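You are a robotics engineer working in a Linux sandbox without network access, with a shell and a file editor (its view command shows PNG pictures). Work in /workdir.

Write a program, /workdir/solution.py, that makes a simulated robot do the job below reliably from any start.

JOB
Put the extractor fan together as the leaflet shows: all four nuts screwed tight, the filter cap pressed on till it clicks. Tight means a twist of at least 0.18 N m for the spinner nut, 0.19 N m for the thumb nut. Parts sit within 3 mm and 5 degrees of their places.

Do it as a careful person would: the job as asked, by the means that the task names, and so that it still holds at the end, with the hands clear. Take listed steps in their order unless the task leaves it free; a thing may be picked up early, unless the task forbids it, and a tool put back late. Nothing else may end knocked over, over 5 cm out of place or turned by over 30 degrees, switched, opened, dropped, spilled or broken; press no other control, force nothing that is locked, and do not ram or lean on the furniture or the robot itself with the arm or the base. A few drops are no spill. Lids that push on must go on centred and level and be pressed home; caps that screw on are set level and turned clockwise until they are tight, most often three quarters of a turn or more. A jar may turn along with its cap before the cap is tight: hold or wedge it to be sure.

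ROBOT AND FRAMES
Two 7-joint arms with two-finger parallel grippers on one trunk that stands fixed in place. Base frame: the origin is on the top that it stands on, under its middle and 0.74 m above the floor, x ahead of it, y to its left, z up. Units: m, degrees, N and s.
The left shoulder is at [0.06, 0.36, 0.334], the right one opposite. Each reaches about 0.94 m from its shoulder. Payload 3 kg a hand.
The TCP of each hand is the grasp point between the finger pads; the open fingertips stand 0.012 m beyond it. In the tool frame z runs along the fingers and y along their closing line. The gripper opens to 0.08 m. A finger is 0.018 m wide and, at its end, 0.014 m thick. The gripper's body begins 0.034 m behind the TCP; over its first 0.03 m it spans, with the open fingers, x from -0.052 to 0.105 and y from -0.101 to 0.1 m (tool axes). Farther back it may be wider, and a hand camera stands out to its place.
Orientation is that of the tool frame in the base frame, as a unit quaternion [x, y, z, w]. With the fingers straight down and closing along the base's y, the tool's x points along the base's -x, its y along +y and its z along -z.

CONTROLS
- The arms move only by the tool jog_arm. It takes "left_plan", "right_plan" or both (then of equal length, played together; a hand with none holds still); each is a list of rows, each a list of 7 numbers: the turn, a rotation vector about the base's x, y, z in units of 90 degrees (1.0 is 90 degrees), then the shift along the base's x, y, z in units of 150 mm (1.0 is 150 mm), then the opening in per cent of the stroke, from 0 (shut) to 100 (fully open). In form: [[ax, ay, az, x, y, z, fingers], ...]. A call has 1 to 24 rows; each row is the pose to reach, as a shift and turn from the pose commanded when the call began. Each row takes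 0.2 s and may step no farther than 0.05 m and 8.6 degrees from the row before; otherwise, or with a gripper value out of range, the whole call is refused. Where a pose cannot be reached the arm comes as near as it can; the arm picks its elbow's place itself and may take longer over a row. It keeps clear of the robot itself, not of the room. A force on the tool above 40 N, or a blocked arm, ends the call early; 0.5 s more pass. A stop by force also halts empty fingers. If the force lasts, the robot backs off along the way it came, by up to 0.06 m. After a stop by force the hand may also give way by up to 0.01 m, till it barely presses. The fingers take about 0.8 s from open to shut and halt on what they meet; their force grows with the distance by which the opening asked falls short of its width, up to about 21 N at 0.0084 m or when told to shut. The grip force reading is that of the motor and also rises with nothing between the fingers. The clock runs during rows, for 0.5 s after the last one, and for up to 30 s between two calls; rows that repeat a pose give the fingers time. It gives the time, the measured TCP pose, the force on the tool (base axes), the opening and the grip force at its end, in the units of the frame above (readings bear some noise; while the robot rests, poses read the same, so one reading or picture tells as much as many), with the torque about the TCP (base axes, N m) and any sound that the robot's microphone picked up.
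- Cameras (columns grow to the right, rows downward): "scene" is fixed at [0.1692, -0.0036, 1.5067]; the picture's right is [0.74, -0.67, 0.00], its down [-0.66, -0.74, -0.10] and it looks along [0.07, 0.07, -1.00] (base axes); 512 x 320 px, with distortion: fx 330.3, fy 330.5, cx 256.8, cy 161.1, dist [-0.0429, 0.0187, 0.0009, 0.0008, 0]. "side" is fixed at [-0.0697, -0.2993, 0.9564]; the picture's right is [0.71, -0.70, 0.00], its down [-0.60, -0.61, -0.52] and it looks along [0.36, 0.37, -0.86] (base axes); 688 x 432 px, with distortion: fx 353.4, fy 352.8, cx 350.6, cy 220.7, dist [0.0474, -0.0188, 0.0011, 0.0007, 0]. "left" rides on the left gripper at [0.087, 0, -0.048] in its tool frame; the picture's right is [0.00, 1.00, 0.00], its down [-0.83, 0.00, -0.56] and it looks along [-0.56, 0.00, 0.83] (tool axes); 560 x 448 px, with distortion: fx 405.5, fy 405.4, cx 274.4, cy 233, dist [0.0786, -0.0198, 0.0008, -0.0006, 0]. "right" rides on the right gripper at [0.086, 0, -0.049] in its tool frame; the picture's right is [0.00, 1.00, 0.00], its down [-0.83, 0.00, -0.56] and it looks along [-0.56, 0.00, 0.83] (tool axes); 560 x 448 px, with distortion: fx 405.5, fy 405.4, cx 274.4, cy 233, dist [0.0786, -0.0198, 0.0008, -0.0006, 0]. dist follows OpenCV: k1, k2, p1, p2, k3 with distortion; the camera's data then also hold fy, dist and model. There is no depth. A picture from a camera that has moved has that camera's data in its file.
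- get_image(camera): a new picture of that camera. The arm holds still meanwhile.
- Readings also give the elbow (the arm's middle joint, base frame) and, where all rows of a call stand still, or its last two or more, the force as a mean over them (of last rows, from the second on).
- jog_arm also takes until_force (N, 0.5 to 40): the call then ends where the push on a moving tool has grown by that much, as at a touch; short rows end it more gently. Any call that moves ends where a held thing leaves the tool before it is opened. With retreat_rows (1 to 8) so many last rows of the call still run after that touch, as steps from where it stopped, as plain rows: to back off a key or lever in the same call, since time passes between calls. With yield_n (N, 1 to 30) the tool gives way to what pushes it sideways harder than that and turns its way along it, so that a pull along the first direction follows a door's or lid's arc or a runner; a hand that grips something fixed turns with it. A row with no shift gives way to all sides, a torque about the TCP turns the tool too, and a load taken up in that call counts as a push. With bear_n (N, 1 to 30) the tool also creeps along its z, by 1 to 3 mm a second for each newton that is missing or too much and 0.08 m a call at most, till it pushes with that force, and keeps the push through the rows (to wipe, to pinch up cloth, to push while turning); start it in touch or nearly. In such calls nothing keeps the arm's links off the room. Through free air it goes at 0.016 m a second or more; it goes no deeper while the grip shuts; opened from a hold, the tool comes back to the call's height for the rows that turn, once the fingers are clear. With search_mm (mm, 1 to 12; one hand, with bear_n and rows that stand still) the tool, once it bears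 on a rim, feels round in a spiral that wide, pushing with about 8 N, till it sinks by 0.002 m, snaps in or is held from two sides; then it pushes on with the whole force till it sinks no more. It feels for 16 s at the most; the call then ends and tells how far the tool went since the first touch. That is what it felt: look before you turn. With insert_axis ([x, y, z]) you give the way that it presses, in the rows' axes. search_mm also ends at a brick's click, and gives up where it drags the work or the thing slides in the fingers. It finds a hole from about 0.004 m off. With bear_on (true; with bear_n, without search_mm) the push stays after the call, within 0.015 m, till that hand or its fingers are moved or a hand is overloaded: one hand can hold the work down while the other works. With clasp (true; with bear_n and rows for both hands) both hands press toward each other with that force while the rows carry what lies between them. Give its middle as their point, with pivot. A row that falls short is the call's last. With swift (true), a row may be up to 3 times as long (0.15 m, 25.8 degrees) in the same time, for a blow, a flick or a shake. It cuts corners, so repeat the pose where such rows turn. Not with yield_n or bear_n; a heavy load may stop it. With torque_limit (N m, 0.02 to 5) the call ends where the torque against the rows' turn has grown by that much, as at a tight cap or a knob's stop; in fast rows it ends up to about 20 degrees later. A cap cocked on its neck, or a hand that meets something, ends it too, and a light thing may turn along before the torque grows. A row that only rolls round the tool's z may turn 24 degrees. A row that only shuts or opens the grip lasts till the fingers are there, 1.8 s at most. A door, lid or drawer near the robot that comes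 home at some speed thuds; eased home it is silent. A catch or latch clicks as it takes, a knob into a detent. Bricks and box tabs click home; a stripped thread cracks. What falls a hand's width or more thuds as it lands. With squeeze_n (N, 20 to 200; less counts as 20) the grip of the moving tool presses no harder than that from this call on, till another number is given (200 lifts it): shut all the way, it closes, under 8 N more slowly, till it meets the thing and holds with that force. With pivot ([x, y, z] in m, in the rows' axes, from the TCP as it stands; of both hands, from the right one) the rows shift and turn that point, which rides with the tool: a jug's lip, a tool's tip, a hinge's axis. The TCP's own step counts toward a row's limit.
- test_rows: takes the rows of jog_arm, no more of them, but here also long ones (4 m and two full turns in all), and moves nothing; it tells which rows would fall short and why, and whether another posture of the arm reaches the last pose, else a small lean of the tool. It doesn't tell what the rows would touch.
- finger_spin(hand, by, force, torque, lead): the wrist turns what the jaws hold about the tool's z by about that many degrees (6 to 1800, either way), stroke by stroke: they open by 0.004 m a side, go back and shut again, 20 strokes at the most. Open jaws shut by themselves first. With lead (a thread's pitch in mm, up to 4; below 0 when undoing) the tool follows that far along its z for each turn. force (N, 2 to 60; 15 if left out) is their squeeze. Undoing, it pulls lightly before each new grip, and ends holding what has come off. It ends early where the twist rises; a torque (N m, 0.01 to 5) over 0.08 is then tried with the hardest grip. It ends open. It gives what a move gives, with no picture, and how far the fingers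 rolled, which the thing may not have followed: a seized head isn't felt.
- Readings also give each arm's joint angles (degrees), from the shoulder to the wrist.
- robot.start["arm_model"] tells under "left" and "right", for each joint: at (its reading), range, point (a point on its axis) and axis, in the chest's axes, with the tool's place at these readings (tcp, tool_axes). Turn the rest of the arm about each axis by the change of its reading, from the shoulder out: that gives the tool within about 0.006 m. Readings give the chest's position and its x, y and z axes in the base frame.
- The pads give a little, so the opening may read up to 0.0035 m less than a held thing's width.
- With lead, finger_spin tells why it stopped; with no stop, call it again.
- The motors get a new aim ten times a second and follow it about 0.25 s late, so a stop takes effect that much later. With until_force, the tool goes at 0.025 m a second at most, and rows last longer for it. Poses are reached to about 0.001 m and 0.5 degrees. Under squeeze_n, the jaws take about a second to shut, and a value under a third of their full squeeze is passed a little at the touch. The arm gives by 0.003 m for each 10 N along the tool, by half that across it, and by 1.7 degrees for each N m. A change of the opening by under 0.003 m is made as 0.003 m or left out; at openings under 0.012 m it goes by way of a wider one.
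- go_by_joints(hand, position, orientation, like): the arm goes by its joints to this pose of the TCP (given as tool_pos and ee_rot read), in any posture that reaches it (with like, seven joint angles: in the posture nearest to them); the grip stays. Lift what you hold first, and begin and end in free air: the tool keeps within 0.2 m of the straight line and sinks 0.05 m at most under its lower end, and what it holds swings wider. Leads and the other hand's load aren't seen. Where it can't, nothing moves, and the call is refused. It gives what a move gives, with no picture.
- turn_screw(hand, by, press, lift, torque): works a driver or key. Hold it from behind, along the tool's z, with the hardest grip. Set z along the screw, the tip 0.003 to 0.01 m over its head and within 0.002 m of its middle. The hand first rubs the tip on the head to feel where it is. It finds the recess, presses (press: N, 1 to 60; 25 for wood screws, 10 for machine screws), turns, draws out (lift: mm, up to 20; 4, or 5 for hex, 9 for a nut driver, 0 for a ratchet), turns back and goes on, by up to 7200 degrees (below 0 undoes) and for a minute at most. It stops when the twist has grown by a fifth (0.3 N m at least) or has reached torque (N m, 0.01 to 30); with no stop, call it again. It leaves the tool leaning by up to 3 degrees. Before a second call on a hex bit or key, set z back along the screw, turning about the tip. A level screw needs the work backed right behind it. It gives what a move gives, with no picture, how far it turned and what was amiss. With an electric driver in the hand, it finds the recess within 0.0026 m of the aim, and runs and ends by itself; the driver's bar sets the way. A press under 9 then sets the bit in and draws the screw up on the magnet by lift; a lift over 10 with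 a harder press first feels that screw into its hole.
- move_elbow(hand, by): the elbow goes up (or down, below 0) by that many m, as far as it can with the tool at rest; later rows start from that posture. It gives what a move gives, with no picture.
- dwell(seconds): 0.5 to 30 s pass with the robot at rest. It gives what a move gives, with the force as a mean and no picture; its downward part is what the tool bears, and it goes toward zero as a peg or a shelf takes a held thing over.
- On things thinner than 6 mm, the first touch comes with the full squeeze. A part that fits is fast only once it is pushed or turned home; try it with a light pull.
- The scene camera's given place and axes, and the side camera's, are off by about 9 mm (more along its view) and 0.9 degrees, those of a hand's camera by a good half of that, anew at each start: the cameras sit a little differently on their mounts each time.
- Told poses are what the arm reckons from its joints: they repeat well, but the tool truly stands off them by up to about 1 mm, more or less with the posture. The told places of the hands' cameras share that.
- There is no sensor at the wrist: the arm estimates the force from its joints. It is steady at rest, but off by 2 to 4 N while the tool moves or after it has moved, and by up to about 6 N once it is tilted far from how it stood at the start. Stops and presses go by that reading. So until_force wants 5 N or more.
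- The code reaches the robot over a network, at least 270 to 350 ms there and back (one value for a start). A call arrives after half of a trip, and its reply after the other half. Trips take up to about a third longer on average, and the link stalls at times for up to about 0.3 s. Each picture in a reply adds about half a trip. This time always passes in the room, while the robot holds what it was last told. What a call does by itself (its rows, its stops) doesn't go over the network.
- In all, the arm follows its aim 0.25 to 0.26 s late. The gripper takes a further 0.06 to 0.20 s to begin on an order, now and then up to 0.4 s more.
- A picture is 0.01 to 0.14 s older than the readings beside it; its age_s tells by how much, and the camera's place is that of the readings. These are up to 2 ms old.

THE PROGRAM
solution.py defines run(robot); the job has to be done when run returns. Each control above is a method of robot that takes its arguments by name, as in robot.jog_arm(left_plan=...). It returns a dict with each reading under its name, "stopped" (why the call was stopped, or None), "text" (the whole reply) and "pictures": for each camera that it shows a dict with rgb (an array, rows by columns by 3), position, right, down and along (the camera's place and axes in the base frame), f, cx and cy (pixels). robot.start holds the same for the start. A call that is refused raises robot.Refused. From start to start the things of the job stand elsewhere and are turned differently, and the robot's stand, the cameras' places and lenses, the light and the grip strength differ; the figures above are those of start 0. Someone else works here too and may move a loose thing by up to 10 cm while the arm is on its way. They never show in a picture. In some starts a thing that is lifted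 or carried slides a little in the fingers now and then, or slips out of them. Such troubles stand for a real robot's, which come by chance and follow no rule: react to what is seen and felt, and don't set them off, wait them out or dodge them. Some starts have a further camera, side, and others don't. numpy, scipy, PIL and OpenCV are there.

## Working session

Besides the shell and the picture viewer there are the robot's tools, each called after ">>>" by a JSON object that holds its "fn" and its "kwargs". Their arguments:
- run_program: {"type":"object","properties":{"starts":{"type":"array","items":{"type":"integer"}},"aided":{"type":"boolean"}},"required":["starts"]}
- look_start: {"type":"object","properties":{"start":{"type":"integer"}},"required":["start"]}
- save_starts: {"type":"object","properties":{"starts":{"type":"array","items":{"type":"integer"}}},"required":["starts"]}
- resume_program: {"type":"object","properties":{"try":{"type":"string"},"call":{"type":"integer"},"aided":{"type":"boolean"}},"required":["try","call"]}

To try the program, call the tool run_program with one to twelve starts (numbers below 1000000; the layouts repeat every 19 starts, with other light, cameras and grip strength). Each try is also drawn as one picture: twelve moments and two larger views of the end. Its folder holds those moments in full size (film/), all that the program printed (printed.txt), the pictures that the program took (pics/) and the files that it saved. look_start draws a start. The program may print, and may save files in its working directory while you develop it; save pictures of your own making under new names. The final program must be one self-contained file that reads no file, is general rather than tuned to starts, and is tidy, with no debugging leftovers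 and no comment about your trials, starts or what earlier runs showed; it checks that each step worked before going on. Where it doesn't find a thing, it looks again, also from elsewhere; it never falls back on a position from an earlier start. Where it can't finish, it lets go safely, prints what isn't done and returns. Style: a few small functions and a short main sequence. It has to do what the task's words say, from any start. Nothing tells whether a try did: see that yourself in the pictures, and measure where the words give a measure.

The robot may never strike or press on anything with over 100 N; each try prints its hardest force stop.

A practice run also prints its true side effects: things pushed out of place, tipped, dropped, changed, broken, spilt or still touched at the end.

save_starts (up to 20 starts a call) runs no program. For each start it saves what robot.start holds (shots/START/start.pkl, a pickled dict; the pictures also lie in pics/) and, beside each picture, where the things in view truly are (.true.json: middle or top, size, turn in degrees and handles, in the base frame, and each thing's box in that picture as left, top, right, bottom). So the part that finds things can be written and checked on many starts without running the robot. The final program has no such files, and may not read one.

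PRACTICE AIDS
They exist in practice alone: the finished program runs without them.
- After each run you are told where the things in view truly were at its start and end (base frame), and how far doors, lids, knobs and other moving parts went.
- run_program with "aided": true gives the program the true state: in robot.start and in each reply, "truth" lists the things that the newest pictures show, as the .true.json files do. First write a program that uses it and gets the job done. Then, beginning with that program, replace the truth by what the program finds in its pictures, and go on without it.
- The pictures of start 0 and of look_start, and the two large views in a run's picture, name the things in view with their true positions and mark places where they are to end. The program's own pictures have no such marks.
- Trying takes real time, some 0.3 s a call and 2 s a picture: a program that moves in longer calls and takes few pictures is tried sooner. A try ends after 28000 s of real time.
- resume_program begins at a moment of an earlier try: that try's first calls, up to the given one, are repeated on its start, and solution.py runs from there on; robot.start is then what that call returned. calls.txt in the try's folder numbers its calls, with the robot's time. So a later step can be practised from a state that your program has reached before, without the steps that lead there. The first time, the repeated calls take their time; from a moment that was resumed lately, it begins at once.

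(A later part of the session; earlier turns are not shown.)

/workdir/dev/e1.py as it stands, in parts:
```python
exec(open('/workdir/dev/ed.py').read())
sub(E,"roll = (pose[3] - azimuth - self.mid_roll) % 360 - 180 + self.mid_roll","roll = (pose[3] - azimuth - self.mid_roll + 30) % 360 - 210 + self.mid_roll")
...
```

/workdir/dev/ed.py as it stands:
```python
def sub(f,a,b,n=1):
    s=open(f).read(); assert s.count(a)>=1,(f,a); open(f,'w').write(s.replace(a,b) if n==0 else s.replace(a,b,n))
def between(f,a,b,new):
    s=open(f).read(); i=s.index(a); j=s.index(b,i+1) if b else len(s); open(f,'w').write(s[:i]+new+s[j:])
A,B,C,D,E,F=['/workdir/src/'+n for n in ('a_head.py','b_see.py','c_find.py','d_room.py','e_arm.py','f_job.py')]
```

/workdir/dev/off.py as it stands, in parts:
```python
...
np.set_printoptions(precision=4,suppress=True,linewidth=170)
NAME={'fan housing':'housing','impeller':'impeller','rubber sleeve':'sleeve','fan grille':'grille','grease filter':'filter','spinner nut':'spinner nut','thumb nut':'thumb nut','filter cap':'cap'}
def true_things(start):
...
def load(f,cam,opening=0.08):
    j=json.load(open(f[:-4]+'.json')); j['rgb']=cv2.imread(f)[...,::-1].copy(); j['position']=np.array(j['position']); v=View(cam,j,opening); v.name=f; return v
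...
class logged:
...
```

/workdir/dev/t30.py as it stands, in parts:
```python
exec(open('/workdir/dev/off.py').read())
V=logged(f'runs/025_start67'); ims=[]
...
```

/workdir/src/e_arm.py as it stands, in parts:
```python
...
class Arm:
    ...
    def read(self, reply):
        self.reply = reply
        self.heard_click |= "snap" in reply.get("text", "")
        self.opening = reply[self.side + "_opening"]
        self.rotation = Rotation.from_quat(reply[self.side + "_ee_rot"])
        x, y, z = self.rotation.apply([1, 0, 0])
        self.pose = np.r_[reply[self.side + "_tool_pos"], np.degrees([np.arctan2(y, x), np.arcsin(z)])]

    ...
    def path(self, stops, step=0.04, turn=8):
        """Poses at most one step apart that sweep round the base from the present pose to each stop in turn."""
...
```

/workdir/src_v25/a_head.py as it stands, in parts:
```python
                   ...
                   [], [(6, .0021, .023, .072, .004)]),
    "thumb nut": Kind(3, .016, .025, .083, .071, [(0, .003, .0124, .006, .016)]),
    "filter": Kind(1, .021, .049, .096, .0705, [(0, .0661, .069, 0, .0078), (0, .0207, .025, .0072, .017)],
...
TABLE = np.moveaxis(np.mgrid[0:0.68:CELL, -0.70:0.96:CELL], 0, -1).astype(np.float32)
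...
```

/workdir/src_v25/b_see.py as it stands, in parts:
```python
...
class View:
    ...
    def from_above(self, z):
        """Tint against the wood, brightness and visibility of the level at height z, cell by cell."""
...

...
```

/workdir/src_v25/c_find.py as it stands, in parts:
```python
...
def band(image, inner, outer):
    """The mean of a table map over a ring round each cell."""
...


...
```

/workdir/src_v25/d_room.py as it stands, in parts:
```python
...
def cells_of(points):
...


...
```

View /workdir/tmp/a.png

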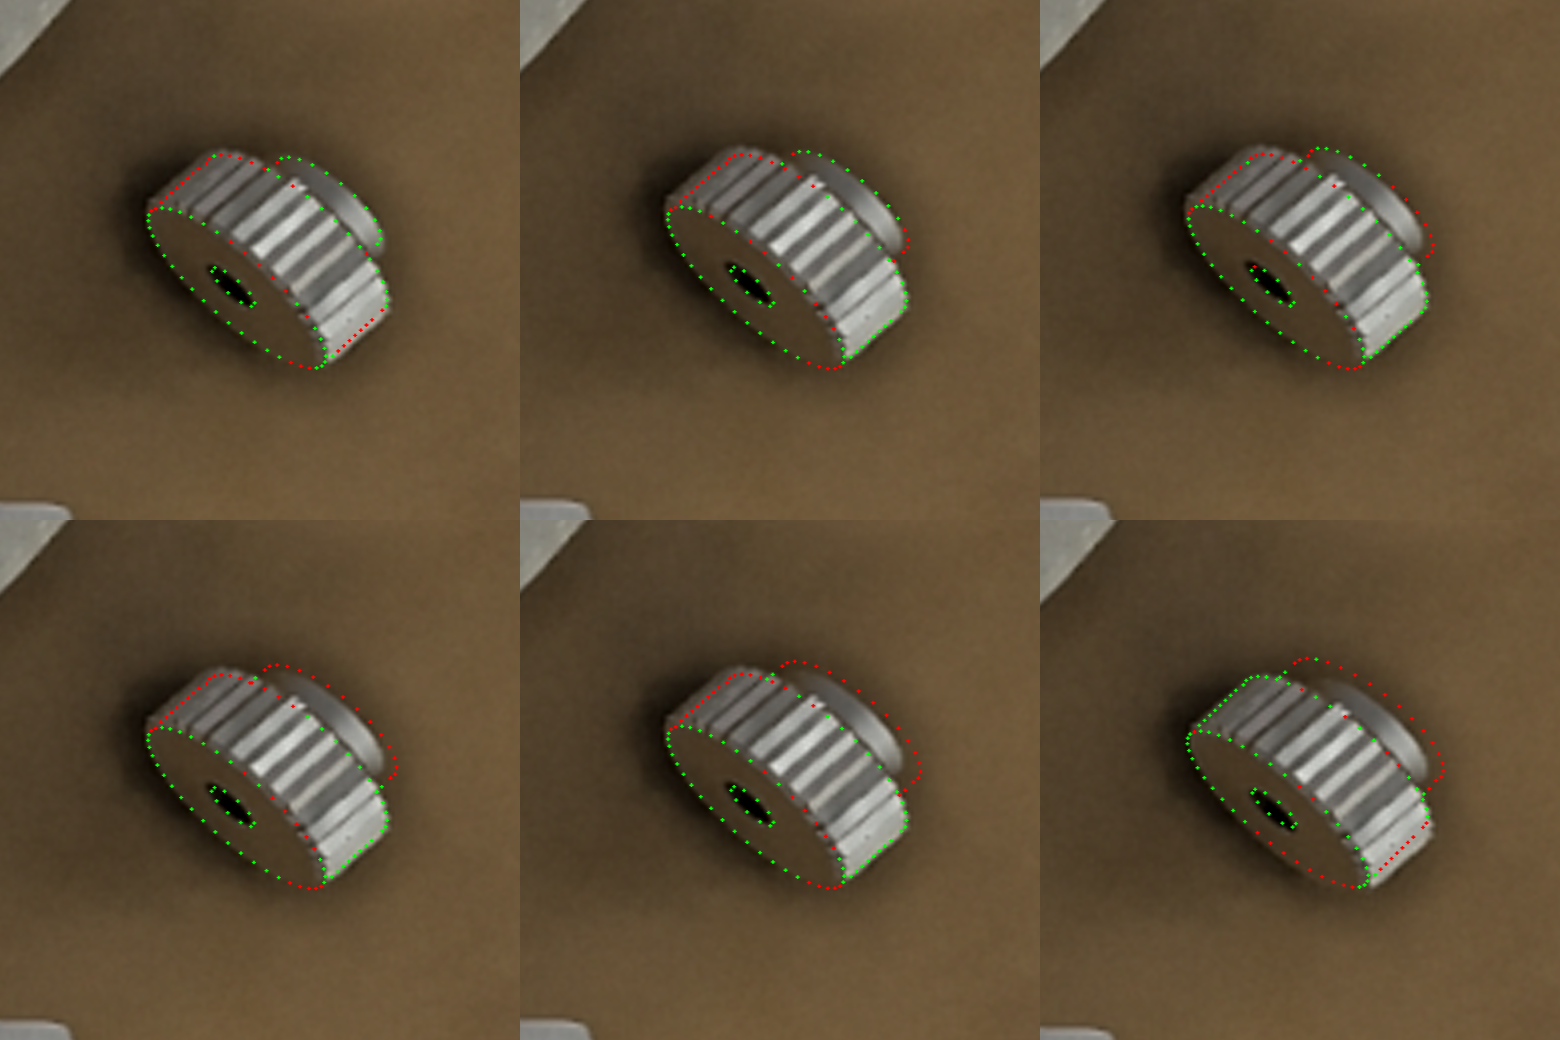

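```bash
cd /workdir; cat > dev/e2.py <<'E'
exec(open('/workdir/dev/ed.py').read())
sub(A,"[(0, .003, .0124, .006, .016)]),","[(0, .003, .0124, .006, .016), (0, .003, .007, 0, .006)]),")
E
python3 dev/e2.py
cat > dev/surveys.py <<'E'
# all logged surveys: (dir, call number, view numbers, is first)
def surveys(pat):
    out=[]
    for d in sorted(glob.glob('/workdir/runs/'+pat)):
        if not os.path.exists(d+'/views.pkl'): continue
        E=pickle.load(open(d+'/views.pkl','rb')); K=[e['n'] for e in E]
        if not E or not E[0]['truth'] or 'loose' not in E[0]: continue
        N=[int(l.split()[0]) for l in open(d+'/log.txt') if ' SURVEY' in l]
        for i,n in enumerate(N):
            out.append((d,n,K[:9] if i==0 else [k for k in K if k<=n][-9:],i==0))
    return out
E
cat > dev/t31.py <<'E'
exec(open('/workdir/dev/off.py').read()); exec(open('/workdir/dev/surveys.py').read())
def lumps(views):
    total=seen=0
    for view in views:
        tint,_,clear=view.from_above(0.012)
        grey=np.clip(tint/0.3-0.3,0,1); whole=band(clear,0,0.026)>0.9
        total+=whole*(band(grey,0,0.009)-band(grey,0.018,0.026)); seen+=whole
    return total/(seen+0.2)
S=surveys('02[2-5]_*'); print(len(S)); seenk=set()
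for d,n,ks,first in S:
    if not first and (d,'x') in seenk and n>700: continue
    V=logged(d); views=[V[k] for k in ks]; L=lumps(views)
    T={}
    for v in views:
        for t in v.e['truth']:
            if t['name'] in NAME: T[(t['name'],round(t['centre'][0],2),round(t['centre'][1],2))]=t
    T=list(T.values()); small=[t for t in T if t['name'] in ('thumb nut','rubber sleeve','spinner nut') and t['centre'][2]<0.03]
    M=ndimage.maximum_filter(L,5)
    tr=[(t['name'][:2],t['tilt'],round(float(M[cells_of(np.array(t['centre']))]),2)) for t in small]
    pk=[c for c in map(tuple,np.argwhere((L>0.25)&(L==ndimage.maximum_filter(L,21)))) if all(np.linalg.norm(TABLE[c]-t['centre'][:2])>max(t['size'][:2])/2+0.005 for t in T)]
    print(d[-11:],n,'min',min([x[2] for x in tr],default=None),[x for x in tr if x[1]>5],'false',[(TABLE[c].round(2).tolist(),round(float(L[c]),2)) for c in pk if TABLE[c][1]>-0.22 and TABLE[c][1]<0.75].__repr__().replace('0000','')[:200],flush=True)
E
timeout 550 python3 dev/t31.py | sed -E 's/([0-9]\.[0-9]{2})[0-9]+/\1/g' | cut -c1-200
```

```text
221
022_start61 58 min 0.74 [] false [([0.00, 0.03], 0.36), ([0.03, -0.01], 0.39), ([0.07, 0.43], 0.41), ([0.11, 0.33], 0.35
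022_start62 53 min 0.84 [] false [([0.0, 0.03], 0.37), ([0.05, 0.0], 0.41), ([0.07, 0.44], 0.46), ([0.10, 0.40], 0.34), ([0.11, 0.31
022_start62 85 min 0.83 [] false [([0.0, 0.03], 0.36), ([0.05, 0.0], 0.42), ([0.07, 0.44], 0.45), ([0.10, 0.40], 0.35), ([0.11, 0.34
022_start62 417 min None [] false [([0.0, 0.03], 0.37), ([0.01, -0.03], 0.37), ([0.05, 0.0], 0.41), ([0.07, 0.44], 0.46), ([0.10, 0.40
022_start63 54 min 0.77 [] false [([0.01, 0.03], 0.38), ([0.05, 0.0], 0.4), ([0.07, 0.44], 0.44), ([0.07, 0.74], 0.32), ([0.07, 0.27
022_start63 434 min None [] false [([0.01, 0.03], 0.37), ([0.05, 0.0], 0.41), ([0.07, 0.44], 0.44), ([0.07, 0.27], 0.33), ([0.10, 0.7
022_start63 466 min None [] false [([0.01, 0.03], 0.38), ([0.05, 0.0], 0.41), ([0.05, 0.74], 0.31), ([0.07, 0.44], 0.45), ([0.10, 
022_start63 499 min None [] false [([0.01, 0.03], 0.38), ([0.05, 0.0], 0.41), ([0.05, 0.44], 0.45), ([0.10, 0.74], 0.32), ([0.11
022_start63 531 min None [] false [([0.01, 0.03], 0.37), ([0.05, 0.0], 0.41), ([0.05, 0.44], 0.45), ([0.10, 0.74], 0.32), ([0.11
022_start63 563 min None [] false [([0.01, 0.03], 0.37), ([0.05, 0.0], 0.41), ([0.05, 0.44], 0.44), ([0.07, 0.74], 0.32), ([0.10
022_start64 60 min 0.82 [] false [([0.0, 0.03], 0.31), ([0.01, 0.69], 0.29), ([0.02, -0.02], 0.39), ([0.05, -0.0], 0.39), ([0.07, 0.44
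022_start64 227 min 0.93 [] false [([0.0, 0.03], 0.31), ([0.02, -0.02], 0.4), ([0.07, 0.44], 0.42), ([0.09, 0.68], 0.32), ([0.11
022_start64 445 min None [] false [([0.0, 0.03], 0.31), ([0.01, 0.69], 0.29), ([0.02, -0.02], 0.4), ([0.05, 0.69], 0.29), ([0.07
022_start64 478 min None [] false [([0.0, 0.03], 0.29), ([0.0, 0.69], 0.29), ([0.02, 0.69], 0.29), ([0.02, -0.02], 0.4), ([0.07, 0.44
022_start64 510 min None [] false [([0.0, 0.03], 0.3), ([0.01, 0.69], 0.29), ([0.02, -0.02], 0.39), ([0.05, 0.69], 0.29), ([0.07
022_start64 542 min None [] false [([0.0, 0.03], 0.31), ([0.01, -0.03], 0.39), ([0.01, 0.69], 0.29), ([0.05, -0.00], 0.36), ([0.05
022_start64 575 min None [] false [([0.0, 0.03], 0.3), ([0.00, 0.69], 0.29), ([0.02, -0.03], 0.4), ([0.05, -0.00], 0.34), ([0.07
022_start65 53 min 0.81 [] false [([0.00, 0.03], 0.35), ([0.03, -0.00], 0.4), ([0.07, 0.43], 0.44), ([0.10, 0.40], 0.37),
022_start65 78 min 0.81 [] false [([0.00, 0.03], 0.34), ([0.03, -0.00], 0.39), ([0.07, 0.43], 0.44), ([0.07, 0.27], 0.4), ([
022_start66 53 min 0.82 [] false [([0.0, 0.03], 0.33), ([0.03, -0.00], 0.4), ([0.07, 0.44], 0.42), ([0.10, 0.31], 0.35), ([0.11
022_start66 432 min None [] false [([0.0, 0.03], 0.32), ([0.05, -0.00], 0.43), ([0.07, 0.44], 0.39), ([0.10, 0.31], 0.34), ([0.11
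022_start67 53 min 0.83 [] false [([0.0, 0.03], 0.32), ([0.0, -0.03], 0.36), ([0.05, -0.0], 0.35), ([0.07, 0.44], 0.42), ([0.11, 0.33], 0.35
022_start67 133 min 0.37 [] false [([0.0, 0.03], 0.31), ([0.01, -0.02], 0.37), ([0.05, -0.00], 0.37), ([0.07, 0.44], 0.4), ([0.10
022_start67 163 min 0.38 [] false [([0.0, 0.03], 0.33), ([0.01, -0.03], 0.36), ([0.05, -0.0], 0.34), ([0.07, 0.44], 0.38), ([0.11, 0.33
022_start67 191 min 0.37 [] false [([0.0, 0.03], 0.31), ([0.01, -0.03], 0.37), ([0.05, -0.00], 0.36), ([0.07, 0.44], 0.37), ([0.10
022_start67 220 min 0.37 [] false [([0.0, -0.03], 0.36), ([0.0, 0.03], 0.33), ([0.05, -0.00], 0.36), ([0.07, 0.44], 0.36), ([0.10, 0.31
022_start67 248 min 0.37 [] false [([0.0, 0.03], 0.33), ([0.0, -0.03], 0.35), ([0.05, -0.0], 0.34), ([0.07, 0.44], 0.36), ([0.10, 0.31], 0
022_start68 54 min 0.76 [] false [([0.00, 0.03], 0.38), ([0.05, -0.0], 0.39), ([0.05, 0.43], 0.44), ([0.07, 0.27], 0.42), ([0.11
022_start68 96 min 0.78 [] false [([0.00, 0.03], 0.38), ([0.05, 0.0], 0.39), ([0.07, 0.27], 0.42), ([0.07, 0.43], 0.46), ([0.10, 
022_start68 125 min 0.76 [] false [([0.00, 0.03], 0.38), ([0.05, 0.0], 0.39), ([0.07, 0.43], 0.46), ([0.07, 0.27], 0.42), ([0.10, 
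022_start68 156 min 0.76 [] false [([0.00, 0.03], 0.38), ([0.05, -0.0], 0.39), ([0.07, 0.43], 0.44), ([0.07, 0.27], 0.41), ([0.11,
022_start68 295 min 0.77 [('ru', 90, 0.89)] false [([0.00, 0.03], 0.38), ([0.05, 0.0], 0.39), ([0.07, 0.43], 0.45), ([0.07, 0.27], 0.42), ([0.11, 
022_start68 325 min 0.78 [('ru', 90, 0.89)] false [([0.00, 0.03], 0.38), ([0.05, -0.0], 0.39), ([0.07, 0.43], 0.44), ([0.07, 0.27], 0.41), ([0.10,
022_start68 353 min 0.78 [('ru', 90, 0.88)] false [([0.00, 0.03], 0.38), ([0.05, -0.0], 0.39), ([0.07, 0.43], 0.44), ([0.07, 0.27], 0.37), ([0.10,
022_start68 381 min 0.78 [('ru', 90, 0.88)] false [([0.00, 0.03], 0.38), ([0.05, 0.0], 0.39), ([0.07, 0.43], 0.44), ([0.07, 0.27], 0.41), ([0.10, 
022_start68 411 min 0.77 [('ru', 90, 0.88)] false [([0.00, 0.03], 0.38), ([0.05, 0.0], 0.39), ([0.07, 0.43], 0.44), ([0.07, 0.27], 0.41), ([0.11, 
022_start69 55 min 0.72 [] false [([0.0, 0.03], 0.33), ([0.05, -0.00], 0.39), ([0.07, 0.44], 0.36), ([0.10, 0.31], 0.34), ([0.11
022_start69 200 min 0.77 [] false [([0.0, 0.03], 0.34), ([0.05, -0.00], 0.41), ([0.07, 0.44], 0.35), ([0.10, 0.31], 0.34), ([0.11
022_start69 251 min 0.79 [] false [([0.0, 0.03], 0.34), ([0.05, -0.00], 0.4), ([0.07, 0.44], 0.36), ([0.10, 0.31], 0.34), ([0.11
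022_start69 468 min None [] false [([0.0, 0.03], 0.34), ([0.05, -0.00], 0.4), ([0.07, 0.43], 0.39), ([0.10, 0.31], 0.35), ([0.10
022_start69 553 min None [] false [([0.0, 0.03], 0.33), ([0.05, -0.00], 0.4), ([0.07, 0.43], 0.38), ([0.10, 0.31], 0.35), ([0.11
022_start70 54 min 0.79 [] false [([0.00, 0.03], 0.36), ([0.05, -0.0], 0.39), ([0.07, 0.44], 0.43), ([0.07, 0.27], 0.41), ([0.11
022_start70 110 min 0.8 [] false [([0.01, 0.03], 0.37), ([0.05, -0.0], 0.4), ([0.07, 0.44], 0.44), ([0.07, 0.27], 0.35), ([0.11,
022_start70 247 min 0.77 [('ru', 180, 0.77)] false [([0.01, 0.03], 0.37), ([0.05, -0.0], 0.41), ([0.07, 0.43], 0.44), ([0.07, 0.27], 0.36), ([0.11,
022_start71 54 min 0.82 [] false [([0.0, 0.03], 0.3), ([0.01, -0.03], 0.32), ([0.05, 0.43], 0.46), ([0.10, 0.40], 0.38), ([0.11
022_start71 142 min 0.8 [] false [([0.0, 0.03], 0.28), ([0.03, -0.01], 0.35), ([0.07, 0.43], 0.48), ([0.10, 0.31], 0.35), ([0.10
022_start71 224 min 0.81 [('ru', 90, 0.82)] false [([0.0, 0.03], 0.29), ([0.01, -0.03], 0.33), ([0.07, 0.43], 0.46), ([0.11, 0.38], 0.37), ([0.11
022_start71 324 min 0.89 [] false [([0.0, 0.03], 0.3), ([0.03, -0.01], 0.35), ([0.07, 0.43], 0.48), ([0.10, 0.40], 0.38), ([0.11
022_start71 348 min 0.89 [] false [([0.0, 0.03], 0.3), ([0.03, -0.02], 0.36), ([0.05, 0.44], 0.48), ([0.10, 0.31], 0.35), ([0.11
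022_start71 372 min 0.89 [] false [([0.0, 0.03], 0.29), ([0.03, -0.02], 0.34), ([0.05, 0.44], 0.48), ([0.10, 0.40], 0.39), ([0.11
022_start71 396 min 0.89 [] false [([0.0, 0.03], 0.29), ([0.03, -0.02], 0.36), ([0.05, 0.44], 0.48), ([0.10, 0.31], 0.35), ([0.10
022_start71 420 min 0.89 [] false [([0.0, 0.03], 0.3), ([0.02, -0.02], 0.38), ([0.07, 0.43], 0.48), ([0.10, 0.40], 0.39), ([0.11
022_start73 53 min 0.85 [] false [([0.0, 0.03], 0.37), ([0.03, -0.00], 0.4), ([0.07, 0.43], 0.44), ([0.10, 0.31], 0.34), ([0.11
023_start61 58 min 0.74 [] false [([0.00, 0.03], 0.36), ([0.03, -0.00], 0.39), ([0.07, 0.43], 0.39), ([0.11, 0.33], 0.34
023_start61 135 min 0.75 [] false [([0.0, 0.03], 0.37), ([0.03, -0.00], 0.39), ([0.07, 0.43], 0.42), ([0.11, 0.38], 0.37), ([0.11
023_start61 193 min 0.76 [] false [([0.0, 0.03], 0.36), ([0.03, -0.01], 0.39), ([0.07, 0.44], 0.38), ([0.11, 0.38], 0.37), ([0.12
023_start61 251 min 0.72 [] false [([0.00, 0.03], 0.36), ([0.03, -0.01], 0.39), ([0.07, 0.43], 0.4), ([0.10, 0.31], 0.
023_start61 294 min 0.73 [] false [([0.00, 0.03], 0.36), ([0.03, -0.01], 0.39), ([0.07, 0.43], 0.41), ([0.10, 0.40], 0.37)
023_start61 337 min 0.72 [] false [([0.0, 0.03], 0.37), ([0.03, -0.01], 0.39), ([0.07, 0.43], 0.43), ([0.10, 0.40], 0.37), ([0.11
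023_start61 381 min 0.72 [] false [([0.0, 0.03], 0.37), ([0.01, -0.03], 0.36), ([0.03, -0.00], 0.39), ([0.07, 0.44], 0.44), ([0.10
023_start62 53 min 0.84 [] false [([0.0, 0.03], 0.37), ([0.01, -0.03], 0.37), ([0.05, -0.0], 0.41), ([0.07, 0.44], 0.45), ([0.10, 0.40
023_start62 149 min 0.84 [] false [([0.0, 0.03], 0.36), ([0.05, 0.0], 0.41), ([0.07, 0.44], 0.44), ([0.10, 0.40], 0.34), ([0.11, 0.31
023_start62 228 min 0.86 [] false [([0.0, 0.03], 0.36), ([0.01, -0.03], 0.37), ([0.05, 0.0], 0.41), ([0.07, 0.44], 0.46), ([0.10, 0.40
023_start62 253 min 0.87 [] false [([0.0, 0.03], 0.37), ([0.05, 0.0], 0.41), ([0.07, 0.44], 0.45), ([0.10, 0.40], 0.35), ([0.12, 0.34
023_start62 277 min 0.87 [] false [([0.0, 0.03], 0.37), ([0.05, 0.0], 0.41), ([0.07, 0.44], 0.45), ([0.10, 0.40], 0.34), ([0.12, 0.34
023_start62 301 min 0.86 [] false [([0.0, 0.03], 0.37), ([0.05, 0.0], 0.41), ([0.07, 0.44], 0.45), ([0.10, 0.40], 0.35), ([0.11, 0.33
023_start62 326 min 0.86 [] false [([0.0, 0.03], 0.36), ([0.05, -0.0], 0.41), ([0.07, 0.44], 0.45), ([0.10, 0.40], 0.35), ([0.11, 0.31
023_start62 350 min 0.86 [] false [([0.0, 0.03], 0.36), ([0.05, 0.0], 0.41), ([0.07, 0.44], 0.45), ([0.10, 0.40], 0.35), ([0.11, 0.33
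023_start62 374 min 0.86 [] false [([0.0, 0.03], 0.37), ([0.05, 0.0], 0.41), ([0.07, 0.43], 0.44), ([0.10, 0.40], 0.34), ([0.11, 0.34
023_start65 53 min 0.82 [] false [([0.0, 0.03], 0.36), ([0.03, -0.00], 0.39), ([0.07, 0.44], 0.43), ([0.07, 0.27], 0.3), ([0.10
023_start65 78 min 0.82 [] false [([0.00, 0.03], 0.35), ([0.03, -0.00], 0.39), ([0.07, 0.43], 0.42), ([0.07, 0.27], 0.36), (
023_start65 142 min 0.82 [] false [([0.00, 0.03], 0.36), ([0.05, -0.0], 0.39), ([0.07, 0.44], 0.39), ([0.10, 0.40], 0.37), ([0.11
023_start65 204 min 0.8 [] false [([0.00, 0.03], 0.35), ([0.03, -0.01], 0.39), ([0.07, 0.43], 0.43), ([0.07, 0.27], 0.26), (
023_start65 238 min 0.83 [('ru', 90, 0.87)] false [([0.05, -0.0], 0.39), ([0.07, 0.44], 0.41), ([0.07, 0.27], 0.4), ([0.10, 0.40], 0.37), ([0.12, 0.34
023_start65 263 min 0.83 [('ru', 90, 0.88)] false [([0.0, 0.03], 0.35), ([0.05, -0.0], 0.39), ([0.07, 0.43], 0.42), ([0.11, 0.38], 0.37), ([0.11, 0.34
023_start65 288 min 0.82 [('ru', 90, 0.89)] false [([0.00, 0.03], 0.35), ([0.03, -0.00], 0.39), ([0.07, 0.44], 0.44), ([0.07, 0.27], 0.34), 
023_start65 313 min 0.84 [('ru', 90, 0.88)] false [([0.00, 0.03], 0.35), ([0.03, -0.00], 0.39), ([0.07, 0.43], 0.43), ([0.07, 0.27], 0.33), (
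023_start65 338 min 0.82 [('ru', 90, 0.87)] false [([0.0, 0.03], 0.35), ([0.03, -0.00], 0.39), ([0.07, 0.43], 0.45), ([0.07, 0.27], 0.36), ([0.10
023_start65 364 min 0.83 [('ru', 90, 0.88)] false [([0.00, 0.03], 0.35), ([0.03, -0.00], 0.39), ([0.07, 0.43], 0.43), ([0.07, 0.27], 0.38), (
023_start66 53 min 0.81 [] false [([0.0, 0.03], 0.31), ([0.03, -0.00], 0.43), ([0.07, 0.43], 0.46), ([0.10, 0.31], 0.35), ([0.11
023_start66 79 min 0.8 [] false [([0.0, 0.03], 0.3), ([0.03, -0.00], 0.42), ([0.07, 0.43], 0.45), ([0.10, 0.31], 0.36), ([0.11
023_start69 55 min 0.78 [] false [([0.0, 0.03], 0.34), ([0.05, -0.00], 0.39), ([0.07, 0.44], 0.36), ([0.11, 0.38], 0.37), ([0.11
023_start69 136 min 0.76 [] false [([0.0, 0.03], 0.33), ([0.01, 0.03], 0.33), ([0.05, -0.00], 0.39), ([0.07, 0.43], 0.39), ([0.10
023_start69 197 min 0.82 [] false [([0.0, 0.03], 0.33), ([0.01, 0.03], 0.33), ([0.05, -0.00], 0.4), ([0.07, 0.43], 0.37), ([0.10
023_start69 246 min 0.87 [] false [([0.0, 0.03], 0.33), ([0.05, -0.00], 0.39), ([0.07, 0.44], 0.37), ([0.10, 0.31], 0.34), ([0.11
023_start69 271 min 0.87 [] false [([0.0, 0.03], 0.33), ([0.05, -0.00], 0.39), ([0.07, 0.44], 0.36), ([0.11, 0.40], 0.37), ([0.11
023_start69 295 min 0.87 [] false [([0.0, 0.03], 0.33), ([0.05, -0.00], 0.39), ([0.07, 0.44], 0.35), ([0.10, 0.31], 0.34), ([0.11
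023_start69 319 min 0.86 [] false [([0.0, 0.03], 0.34), ([0.05, -0.0], 0.39), ([0.07, 0.44], 0.36), ([0.11, 0.38], 0.37), ([0.11, 0.34
023_start69 343 min 0.86 [] false [([0.0, 0.03], 0.33), ([0.02, -0.02], 0.37), ([0.05, -0.0], 0.39), ([0.07, 0.43], 0.37), ([0.11, 0.38
023_start69 367 min 0.86 [] false [([0.0, 0.03], 0.33), ([0.05, -0.00], 0.39), ([0.07, 0.43], 0.39), ([0.11, 0.40], 0.37), ([0.11
023_start69 392 min 0.87 [] false [([0.0, 0.03], 0.33), ([0.05, -0.00], 0.39), ([0.07, 0.43], 0.41), ([0.10, 0.31], 0.34), ([0.11
023_start70 54 min 0.79 [] false [([0.00, 0.03], 0.36), ([0.05, -0.0], 0.39), ([0.07, 0.44], 0.42), ([0.07, 0.27], 0.27), ([0.11
023_start70 119 min 0.79 [] false [([0.0, 0.03], 0.37), ([0.05, 0.0], 0.4), ([0.07, 0.43], 0.43), ([0.07, 0.27], 0.32), ([0.11, 0.40], 0
023_start70 181 min 0.82 [] false [([0.00, 0.03], 0.36), ([0.05, -0.0], 0.39), ([0.07, 0.43], 0.43), ([0.07, 0.28], 0.31), ([0.11
023_start70 245 min 0.83 [] false [([0.00, 0.03], 0.37), ([0.05, -0.0], 0.4), ([0.07, 0.43], 0.42), ([0.10, 0.40], 0.37), ([0.11
023_start70 269 min 0.83 [] false [([0.00, 0.03], 0.36), ([0.05, -0.0], 0.4), ([0.07, 0.43], 0.42), ([0.07, 0.27], 0.31), ([0.11, 
023_start70 293 min 0.82 [] false [([0.00, 0.03], 0.36), ([0.05, -0.00], 0.39), ([0.05, 0.44], 0.42), ([0.07, 0.27], 0.31), 
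023_start70 317 min 0.82 [] false [([0.00, 0.03], 0.36), ([0.05, -0.0], 0.4), ([0.07, 0.43], 0.43), ([0.07, 0.27], 0.4), ([0.11, 0
023_start70 341 min 0.81 [] false [([0.00, 0.03], 0.36), ([0.05, -0.0], 0.39), ([0.07, 0.43], 0.44), ([0.07, 0.27], 0.35), ([0.10,
023_start70 365 min 0.81 [] false [([0.00, 0.03], 0.36), ([0.05, -0.0], 0.39), ([0.07, 0.44], 0.45), ([0.07, 0.27], 0.3), ([0.10,
023_start70 389 min 0.83 [] false [([0.00, 0.03], 0.37), ([0.05, -0.0], 0.39), ([0.07, 0.44], 0.45), ([0.10, 0.40], 0.37), ([0.11
024_start61 58 min 0.75 [] false [([0.0, 0.03], 0.36), ([0.03, -0.01], 0.39), ([0.07, 0.43], 0.39), ([0.10, 0.31], 0.34), ([0.11
024_start61 135 min 0.76 [] false [([0.00, 0.03], 0.36), ([0.03, -0.00], 0.39), ([0.07, 0.44], 0.37), ([0.10, 0.31], 
024_start61 190 min 0.75 [] false [([0.00, 0.03], 0.36), ([0.03, -0.00], 0.39), ([0.07, 0.44], 0.37), ([0.10, 0.31], 
024_start61 266 min 0.76 [('ru', 180, 0.82)] false [([0.0, 0.03], 0.36), ([0.03, -0.01], 0.39), ([0.07, 0.44], 0.36), ([0.11, 0.38], 0.37), ([0.12
024_start61 327 min None [] false [([0.00, 0.03], 0.36), ([0.03, -0.01], 0.39), ([0.07, 0.44], 0.37), ([0.10, 0.31], 
024_start61 382 min 0.76 [] false [([0.00, 0.03], 0.36), ([0.03, -0.00], 0.39), ([0.07, 0.44], 0.37), ([0.11, 0.38],
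024_start61 455 min 0.76 [] false [([0.0, 0.03], 0.36), ([0.03, -0.01], 0.39), ([0.07, 0.43], 0.37), ([0.11, 0.33], 0.34), ([0.11
024_start62 53 min 0.84 [] false [([0.0, 0.03], 0.37), ([0.05, 0.0], 0.41), ([0.07, 0.44], 0.45), ([0.10, 0.40], 0.34), ([0.11, 0.31
024_start62 151 min 0.84 [] false [([0.0, 0.03], 0.36), ([0.05, -0.0], 0.41), ([0.07, 0.44], 0.45), ([0.10, 0.40], 0.34), ([0.11, 0.33
024_start62 213 min 0.85 [] false [([0.0, 0.03], 0.36), ([0.05, 0.0], 0.41), ([0.07, 0.44], 0.46), ([0.10, 0.40], 0.35), ([0.11, 0.33
024_start62 274 min 0.68 [] false [([0.0, 0.03], 0.37), ([0.05, 0.0], 0.41), ([0.07, 0.44], 0.47), ([0.11, 0.31], 0.35), ([0.11, 0.40
024_start62 330 min 0.93 [] false [([0.0, 0.03], 0.38), ([0.05, 0.0], 0.4), ([0.07, 0.44], 0.44), ([0.10, 0.40], 0.35), ([0.11, 0.31
024_start62 388 min 0.93 [] false [([0.0, 0.03], 0.37), ([0.05, -0.0], 0.41), ([0.07, 0.44], 0.44), ([0.10, 0.40], 0.35), ([0.11, 0.34
024_start62 447 min 0.93 [] false [([0.0, 0.03], 0.37), ([0.05, 0.0], 0.42), ([0.07, 0.44], 0.44), ([0.10, 0.40], 0.35), ([0.11, 0.33
024_start65 53 min 0.82 [] false [([0.0, 0.03], 0.36), ([0.03, -0.00], 0.39), ([0.07, 0.43], 0.43), ([0.07, 0.27], 0.29), ([0.10
024_start65 129 min 0.75 [] false [([0.00, 0.03], 0.35), ([0.05, 0.0], 0.39), ([0.05, 0.44], 0.41), ([0.11, 0.38], 0.37), ([0.11
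024_start65 189 min 0.79 [] false [([0.00, 0.03], 0.35), ([0.03, -0.00], 0.39), ([0.07, 0.43], 0.42), ([0.07, 0.27], 0.36), (
024_start65 248 min 0.84 [] false [([0.0, 0.03], 0.35), ([0.03, -0.01], 0.39), ([0.07, 0.43], 0.43), ([0.07, 0.27], 0.36), ([0.10
024_start65 305 min 0.91 [] false [([0.0, 0.03], 0.35), ([0.03, -0.00], 0.39), ([0.07, 0.43], 0.43), ([0.10, 0.40], 0.37), ([0.11
024_start65 365 min 0.91 [] false [([0.01, 0.03], 0.35), ([0.03, -0.00], 0.39), ([0.07, 0.43], 0.43), ([0.07, 0.27], 0.39), (
024_start65 424 min 0.87 [] false [([0.01, 0.03], 0.35), ([0.03, -0.00], 0.39), ([0.07, 0.43], 0.44), ([0.07, 0.27], 0.36), (
024_start66 53 min 0.82 [] false [([0.0, 0.03], 0.32), ([0.03, -0.00], 0.41), ([0.07, 0.43], 0.43), ([0.10, 0.31], 0.34), ([0.11
024_start66 101 min 0.82 [] false [([0.0, 0.03], 0.32), ([0.05, -0.00], 0.41), ([0.07, 0.43], 0.4), ([0.10, 0.31], 0.35), ([0.11
024_start66 166 min 0.84 [('ru', 90, 0.84)] false [([0.0, 0.03], 0.32), ([0.05, -0.00], 0.41), ([0.07, 0.44], 0.38), ([0.11, 0.34], 0.34), ([0.11
024_start66 195 min 0.84 [('ru', 90, 0.84)] false [([0.0, 0.03], 0.32), ([0.05, -0.00], 0.42), ([0.05, 0.44], 0.37), ([0.11, 0.38], 0.37), ([0.11
024_start66 224 min 0.84 [('ru', 90, 0.84)] false [([0.0, 0.03], 0.32), ([0.05, -0.00], 0.42), ([0.07, 0.44], 0.37), ([0.11, 0.33], 0.34), ([0.11
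024_start66 253 min 0.83 [('ru', 90, 0.84)] false [([0.0, 0.03], 0.33), ([0.03, -0.00], 0.41), ([0.07, 0.43], 0.38), ([0.10, 0.31], 0.34), ([0.11
024_start66 282 min 0.83 [('ru', 90, 0.84)] false [([0.0, 0.03], 0.32), ([0.05, -0.00], 0.4), ([0.07, 0.43], 0.4), ([0.10, 0.31], 0.34), ([0.11
024_start66 311 min 0.84 [('ru', 90, 0.84)] false [([0.0, 0.03], 0.32), ([0.03, -0.00], 0.41), ([0.07, 0.43], 0.43), ([0.10, 0.31], 0.35), ([0.11
024_start66 340 min 0.84 [('ru', 90, 0.85)] false [([0.0, 0.03], 0.33), ([0.05, -0.0], 0.41), ([0.07, 0.44], 0.45), ([0.10, 0.31], 0.35), ([0.11, 0.38
024_start69 55 min 0.77 [] false [([0.0, 0.03], 0.34), ([0.02, -0.02], 0.37), ([0.05, -0.00], 0.39), ([0.07, 0.44], 0.36), ([0.10
024_start69 136 min 0.78 [] false [([0.0, 0.03], 0.33), ([0.05, -0.00], 0.39), ([0.07, 0.43], 0.38), ([0.10, 0.31], 0.34), ([0.11
024_start69 209 min 0.72 [] false [([0.0, 0.03], 0.33), ([0.05, -0.00], 0.39), ([0.07, 0.44], 0.38), ([0.10, 0.31], 0.34), ([0.11
024_start69 267 min 0.81 [] false [([0.0, 0.03], 0.34), ([0.05, -0.00], 0.39), ([0.07, 0.44], 0.38), ([0.10, 0.31], 0.34), ([0.11
024_start69 323 min 0.9 [] false [([0.0, 0.03], 0.34), ([0.05, -0.00], 0.38), ([0.07, 0.43], 0.39), ([0.10, 0.31], 0.34), ([0.11
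024_start69 360 min 0.9 [] false [([0.0, 0.03], 0.34), ([0.05, -0.00], 0.39), ([0.07, 0.43], 0.38), ([0.11, 0.38], 0.37), ([0.11
024_start69 431 min 0.9 [] false [([0.0, 0.03], 0.33), ([0.05, -0.00], 0.39), ([0.07, 0.44], 0.36), ([0.10, 0.31], 0.34), ([0.11
024_start69 489 min 0.9 [] false [([0.0, 0.03], 0.33), ([0.01, -0.03], 0.37), ([0.05, -0.00], 0.39), ([0.07, 0.43], 0.37), ([0.11
024_start70 54 min 0.8 [] false [([0.00, 0.03], 0.37), ([0.05, -0.0], 0.39), ([0.07, 0.43], 0.42), ([0.07, 0.27], 0.36), ([0.11,
024_start70 83 min 0.8 [] false [([0.00, 0.03], 0.37), ([0.05, -0.0], 0.4), ([0.07, 0.44], 0.42), ([0.07, 0.27], 0.42), ([0.11,
024_start70 148 min 0.8 [] false [([0.00, 0.03], 0.36), ([0.05, -0.0], 0.4), ([0.07, 0.44], 0.44), ([0.07, 0.27], 0.36), ([0.10,
024_start70 206 min 0.83 [] false [([0.00, 0.03], 0.37), ([0.05, -0.0], 0.39), ([0.07, 0.43], 0.43), ([0.07, 0.27], 0.33), ([0.11,
024_start70 265 min 0.89 [('ru', 90, 0.89)] false [([0.00, 0.03], 0.37), ([0.05, -0.0], 0.39), ([0.07, 0.44], 0.43), ([0.07, 0.27], 0.35), ([0.11
024_start70 343 min 0.94 [] false [([0.00, 0.03], 0.37), ([0.05, -0.0], 0.4), ([0.07, 0.43], 0.43), ([0.07, 0.27], 0.4), ([0.11, 0
024_start70 417 min 0.94 [] false [([0.00, 0.03], 0.37), ([0.05, -0.0], 0.4), ([0.05, 0.44], 0.44), ([0.11, 0.38], 0.37), ([0.11
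024_start70 488 min 0.94 [] false [([0.00, 0.03], 0.36), ([0.05, -0.0], 0.39), ([0.07, 0.43], 0.44), ([0.07, 0.27], 0.29), ([0.10
024_start70 543 min 0.94 [] false [([0.00, 0.03], 0.37), ([0.05, -0.0], 0.39), ([0.05, 0.44], 0.44), ([0.07, 0.27], 0.27), ([0.11
024_start70 596 min 0.94 [] false [([0.00, 0.03], 0.36), ([0.05, -0.00], 0.39), ([0.07, 0.43], 0.45), ([0.07, 0.27], 0.3), ([0.11
024_start70 649 min None [] false [([0.00, 0.03], 0.36), ([0.05, -0.0], 0.4), ([0.07, 0.44], 0.45), ([0.07, 0.27], 0.39), ([0.10,
024_start70 737 min None [] false [([0.00, 0.03], 0.36), ([0.05, -0.0], 0.39), ([0.07, 0.43], 0.46), ([0.07, 0.28], 0.37), ([0.11, 
024_start70 807 min 0.94 [] false [([0.00, 0.03], 0.36), ([0.05, -0.0], 0.39), ([0.07, 0.43], 0.45), ([0.11, 0.38], 0.37), ([0.12
024_start70 888 min 0.93 [] false [([0.00, 0.03], 0.37), ([0.05, -0.0], 0.39), ([0.07, 0.43], 0.45), ([0.07, 0.27], 0.41), ([0.11,
024_start70 941 min None [] false [([0.00, 0.03], 0.37), ([0.05, -0.0], 0.4), ([0.07, 0.43], 0.46), ([0.07, 0.27], 0.34), ([0.11, 
025_start65 53 min 0.82 [] false [([0.0, 0.03], 0.36), ([0.03, -0.00], 0.39), ([0.07, 0.44], 0.43), ([0.07, 0.27], 0.36), ([0.10
025_start65 250 min 0.82 [] false [([0.00, 0.03], 0.36), ([0.05, 0.0], 0.4), ([0.07, 0.43], 0.43), ([0.07, 0.27], 0.3), ([0.10, 0.
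025_start65 419 min 0.96 [] false [([0.00, 0.03], 0.36), ([0.05, 0.0], 0.4), ([0.07, 0.43], 0.4), ([0.07, 0.27], 0.28), ([0.11
025_start67 53 min 0.82 [] false [([0.0, 0.05], 0.32), ([0.01, -0.02], 0.37), ([0.05, -0.0], 0.36), ([0.07, 0.44], 0.43), ([0.10, 0.31
025_start67 83 min 0.81 [] false [([0.0, 0.03], 0.32), ([0.01, -0.03], 0.36), ([0.05, -0.0], 0.37), ([0.07, 0.44], 0.41), ([0.10, 0.31
025_start67 191 min 0.81 [] false [([0.0, 0.05], 0.31), ([0.01, -0.02], 0.36), ([0.05, -0.00], 0.33), ([0.07, 0.44], 0.41), ([0.11
025_start67 372 min 0.81 [] false [([0.0, -0.03], 0.36), ([0.0, 0.05], 0.31), ([0.05, 0.44], 0.38), ([0.10, 0.33], 0.35), ([0.11, 0.38
025_start67 426 min 0.71 [('th', 90, 0.71)] false [([0.0, 0.05], 0.32), ([0.01, -0.02], 0.37), ([0.07, 0.44], 0.41), ([0.10, 0.40], 0.34), ([0.10
025_start67 462 min 0.68 [('th', 90, 0.68)] false [([0.0, 0.03], 0.31), ([0.01, -0.03], 0.36), ([0.03, -0.00], 0.36), ([0.05, 0.44], 0.4), ([0.
025_start67 530 min 0.68 [('th', 90, 0.68)] false [([0.0, 0.03], 0.33), ([0.01, -0.03], 0.37), ([0.05, 0.44], 0.38), ([0.11, 0.33], 0.35), ([0.11
025_start67 554 min 0.69 [('th', 90, 0.69)] false [([0.0, 0.03], 0.32), ([0.03, -0.00], 0.38), ([0.05, 0.44], 0.39), ([0.11, 0.33], 0.34), ([0.11
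025_start67 578 min 0.69 [('th', 90, 0.69)] false [([0.0, 0.03], 0.32), ([0.01, -0.02], 0.37), ([0.05, -0.00], 0.35), ([0.05, 0.44], 0.41), ([0.10
025_start67 607 min 0.7 [('th', 90, 0.7)] false [([0.0, 0.05], 0.31), ([0.01, -0.03], 0.36), ([0.03, -0.00], 0.36), ([0.07, 0.44], 0.43), ([0.11
025_start67 631 min 0.68 [('th', 90, 0.68)] false [([0.0, -0.03], 0.37), ([0.0, 0.05], 0.31), ([0.05, -0.00], 0.35), ([0.07, 0.44], 0.44), ([0.10, 0.40
025_start67 660 min 0.7 [('th', 90, 0.7)] false [([0.0, 0.05], 0.31), ([0.01, -0.02], 0.38), ([0.05, -0.00], 0.34), ([0.07, 0.44], 0.45), ([0.11
025_start67 685 min 0.7 [('th', 90, 0.7)] false [([0.0, 0.05], 0.31), ([0.01, -0.03], 0.36), ([0.05, -0.00], 0.35), ([0.07, 0.44], 0.43), ([0.11
025_start68 54 min 0.77 [] false [([0.00, 0.03], 0.38), ([0.05, 0.0], 0.39), ([0.05, 0.43], 0.44), ([0.07, 0.27], 0.39), ([0.10
025_start68 86 min 0.76 [] false [([0.00, 0.03], 0.38), ([0.05, -0.0], 0.39), ([0.07, 0.43], 0.46), ([0.07, 0.27], 0.41), ([0.11,
025_start68 133 min 0.77 [] false [([0.00, 0.03], 0.38), ([0.05, 0.0], 0.39), ([0.07, 0.43], 0.46), ([0.07, 0.27], 0.4), ([0.10, 0
025_start68 209 min 0.78 [] false [([0.00, 0.03], 0.38), ([0.05, -0.0], 0.39), ([0.07, 0.43], 0.45), ([0.07, 0.27], 0.37), ([0.10,
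025_start68 499 min 0.93 [] false [([0.00, 0.03], 0.38), ([0.05, 0.0], 0.39), ([0.07, 0.43], 0.47), ([0.07, 0.27], 0.31), ([0.11, 
025_start68 571 min None [] false [([0.01, 0.03], 0.38), ([0.05, 0.0], 0.39), ([0.07, 0.43], 0.48), ([0.07, 0.27], 0.4), ([0.11, 0
025_start71 53 min 0.81 [] false [([0.0, 0.03], 0.3), ([0.01, -0.03], 0.33), ([0.05, -0.00], 0.33), ([0.05, 0.43], 0.46), ([0.10
025_start71 134 min 0.8 [] false [([0.0, 0.03], 0.27), ([0.02, -0.02], 0.3), ([0.05, 0.0], 0.35), ([0.07, 0.43], 0.47), ([0.10, 0.40
025_start71 171 min 0.8 [] false [([0.0, 0.03], 0.28), ([0.01, -0.03], 0.31), ([0.05, 0.0], 0.34), ([0.05, 0.44], 0.49), ([0.10, 0.
025_start71 455 min 0.93 [] false [([0.0, 0.03], 0.29), ([0.02, -0.02], 0.37), ([0.07, 0.43], 0.48), ([0.10, 0.31], 0.35), ([0.11
025_start72 53 min 0.8 [] false [([0.0, 0.03], 0.34), ([0.02, -0.02], 0.38), ([0.07, 0.43], 0.45), ([0.11, 0.34], 0.36), ([0.11
025_start72 79 min 0.81 [] false [([0.0, 0.03], 0.34), ([0.02, -0.02], 0.39), ([0.07, 0.43], 0.46), ([0.07, 0.27], 0.25), ([0.11
025_start72 153 min 0.83 [] false [([0.0, 0.03], 0.35), ([0.03, -0.01], 0.39), ([0.05, 0.44], 0.33), ([0.07, 0.27], 0.34), ([0.10
025_start72 395 min 0.85 [] false [([0.0, 0.03], 0.34), ([0.03, -0.01], 0.41), ([0.07, 0.43], 0.45), ([0.07, 0.27], 0.35), ([0.11
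025_start72 436 min 0.85 [] false [([0.0, 0.03], 0.34), ([0.03, -0.01], 0.39), ([0.07, 0.43], 0.45), ([0.07, 0.27], 0.33), ([0.11
025_start74 54 min 0.78 [] false [([0.00, 0.03], 0.38), ([0.05, -0.0], 0.4), ([0.07, 0.44], 0.47), ([0.07, 0.27], 0.4), ([0.11, 
025_start74 91 min 0.78 [] false [([0.00, 0.03], 0.38), ([0.03, -0.01], 0.39), ([0.07, 0.27], 0.41), ([0.07, 0.44], 0.47), 
025_start74 109 min 0.78 [] false [([0.00, 0.03], 0.38), ([0.05, -0.0], 0.39), ([0.05, 0.44], 0.46), ([0.07, 0.27], 0.41), ([0.11
025_start74 127 min 0.78 [] false [([0.00, 0.03], 0.38), ([0.05, -0.0], 0.4), ([0.05, 0.44], 0.45), ([0.07, 0.27], 0.41), ([0.11
025_start74 145 min 0.79 [] false [([0.00, 0.03], 0.38), ([0.05, -0.0], 0.4), ([0.05, 0.44], 0.45), ([0.07, 0.27], 0.42), ([0.11
025_start74 163 min 0.78 [] false [([0.00, 0.03], 0.38), ([0.03, -0.01], 0.39), ([0.05, 0.44], 0.45), ([0.07, 0.27], 0.4
025_start74 181 min 0.79 [] false [([0.00, 0.03], 0.38), ([0.05, -0.0], 0.39), ([0.05, 0.44], 0.44), ([0.07, 0.27], 0.43), ([0.11
025_start74 199 min 0.79 [] false [([0.00, 0.03], 0.38), ([0.03, -0.01], 0.39), ([0.05, 0.44], 0.44), ([0.07, 0.27], 0.4
025_start75 53 min 0.77 [] false [([0.0, 0.03], 0.37), ([0.01, -0.03], 0.37), ([0.05, 0.00], 0.37), ([0.07, 0.44], 0.45), ([0.07
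025_start75 114 min 0.77 [] false [([0.0, 0.03], 0.37), ([0.02, -0.03], 0.37), ([0.05, 0.00], 0.37), ([0.07, 0.43], 0.43), ([0.07
025_start75 220 min 0.77 [] false [([0.01, -0.03], 0.37), ([0.01, 0.03], 0.37), ([0.05, 0.00], 0.38), ([0.07, 0.43], 0.4
025_start75 286 min 0.75 [] false [([0.01, 0.03], 0.37), ([0.02, -0.03], 0.37), ([0.05, 0.00], 0.38), ([0.07, 0.44], 0.
025_start75 525 min 0.81 [('th', 90, 0.81)] false [([0.01, 0.03], 0.37), ([0.02, -0.02], 0.36), ([0.05, 0.00], 0.38), ([0.07, 0.43], 0.
025_start75 550 min 0.82 [('th', 90, 0.82)] false [([0.01, 0.03], 0.37), ([0.02, -0.03], 0.37), ([0.05, 0.00], 0.38), ([0.07, 0.43], 0.4
025_start75 574 min 0.82 [('th', 90, 0.82)] false [([0.01, 0.03], 0.37), ([0.02, -0.03], 0.37), ([0.05, 0.00], 0.38), ([0.07, 0.43], 0.4
025_start75 598 min 0.82 [('th', 90, 0.82)] false [([0.01, -0.03], 0.37), ([0.01, 0.03], 0.37), ([0.05, 0.00], 0.37), ([0.07, 0.43], 0.4
025_start75 622 min 0.83 [('th', 90, 0.83)] false [([0.0, 0.03], 0.38), ([0.01, -0.03], 0.37), ([0.05, 0.00], 0.38), ([0.07, 0.43], 0.44), ([0.07
025_start75 647 min 0.82 [('th', 90, 0.82)] false [([0.01, 0.03], 0.37), ([0.02, -0.03], 0.37), ([0.05, 0.00], 0.38), ([0.07, 0.43], 0.4
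025_start75 671 min 0.82 [('th', 90, 0.82)] false [([0.01, 0.03], 0.37), ([0.01, -0.03], 0.37), ([0.05, 0.00], 0.38), ([0.07, 0.43], 0.4
025_start76 54 min 0.84 [] false [([0.0, 0.03], 0.32), ([0.03, -0.01], 0.41), ([0.07, 0.43], 0.37), ([0.10, 0.31], 0.34), ([0.11
025_start76 449 min None [] false [([0.0, 0.03], 0.32), ([0.03, -0.00], 0.43), ([0.07, 0.43], 0.39), ([0.11, 0.33], 0.35), ([0.11
025_start78 53 min 0.73 [] false [([0.00, 0.03], 0.35), ([0.03, -0.00], 0.37), ([0.07, 0.43], 0.32), ([0.11, 0.33], 0.34
025_start79 54 min 0.82 [] false [([0.0, 0.03], 0.28), ([0.01, 0.68], 0.29), ([0.03, -0.00], 0.44), ([0.05, 0.68], 0.29), ([0.07
025_start79 128 min 0.75 [] false [([0.0, 0.03], 0.28), ([0.00, 0.68], 0.29), ([0.01, -0.03], 0.38), ([0.03, -0.00], 0.43), ([0
025_start80 57 min 0.83 [] false [([0.0, 0.03], 0.33), ([0.01, -0.03], 0.37), ([0.05, 0.0], 0.41), ([0.07, 0.43], 0.45), ([0.11, 0.31
025_start80 102 min 0.84 [] false [([0.0, 0.03], 0.33), ([0.01, -0.03], 0.37), ([0.05, -0.0], 0.4), ([0.07, 0.43], 0.44), ([0.07, 0.28
025_start80 416 min 0.89 [] false [([0.0, 0.03], 0.33), ([0.05, -0.00], 0.44), ([0.07, 0.43], 0.45), ([0.10, 0.40], 0.37), ([0.11
025_start81 54 min 0.78 [] false [([0.0, 0.03], 0.36), ([0.03, -0.01], 0.36), ([0.07, 0.44], 0.45), ([0.10, 0.40], 0.38), ([0.11
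025_start81 162 min 0.79 [] false [([0.0, 0.03], 0.37), ([0.05, -0.00], 0.37), ([0.07, 0.43], 0.45), ([0.10, 0.40], 0.38), ([0.11
025_start81 388 min 0.93 [] false [([0.0, 0.03], 0.38), ([0.05, -0.0], 0.37), ([0.07, 0.44], 0.46), ([0.10, 0.40], 0.39), ([0.12, 0.34
025_start81 472 min 0.93 [] false [([0.0, 0.03], 0.37), ([0.05, -0.00], 0.37), ([0.07, 0.44], 0.46), ([0.10, 0.40], 0.39), ([0.11
025_start81 556 min 0.93 [] false [([0.0, 0.03], 0.38), ([0.05, -0.00], 0.37), ([0.07, 0.44], 0.46), ([0.10, 0.40], 0.38), ([0.11
025_start81 640 min 0.93 [] false [([0.0, 0.03], 0.38), ([0.05, -0.00], 0.37), ([0.07, 0.44], 0.46), ([0.10, 0.40], 0.38), ([0.11
025_start81 724 min 0.93 [] false [([0.0, 0.03], 0.38), ([0.05, -0.00], 0.37), ([0.07, 0.43], 0.46), ([0.10, 0.31], 0.34), ([0.10
025_start81 808 min 0.93 [] false [([0.0, 0.03], 0.37), ([0.05, -0.00], 0.37), ([0.07, 0.43], 0.46), ([0.10, 0.40], 0.38), ([0.11
025_start81 892 min 0.93 [] false [([0.0, 0.03], 0.38), ([0.05, -0.00], 0.37), ([0.07, 0.44], 0.46), ([0.10, 0.40], 0.38), ([0.11
```

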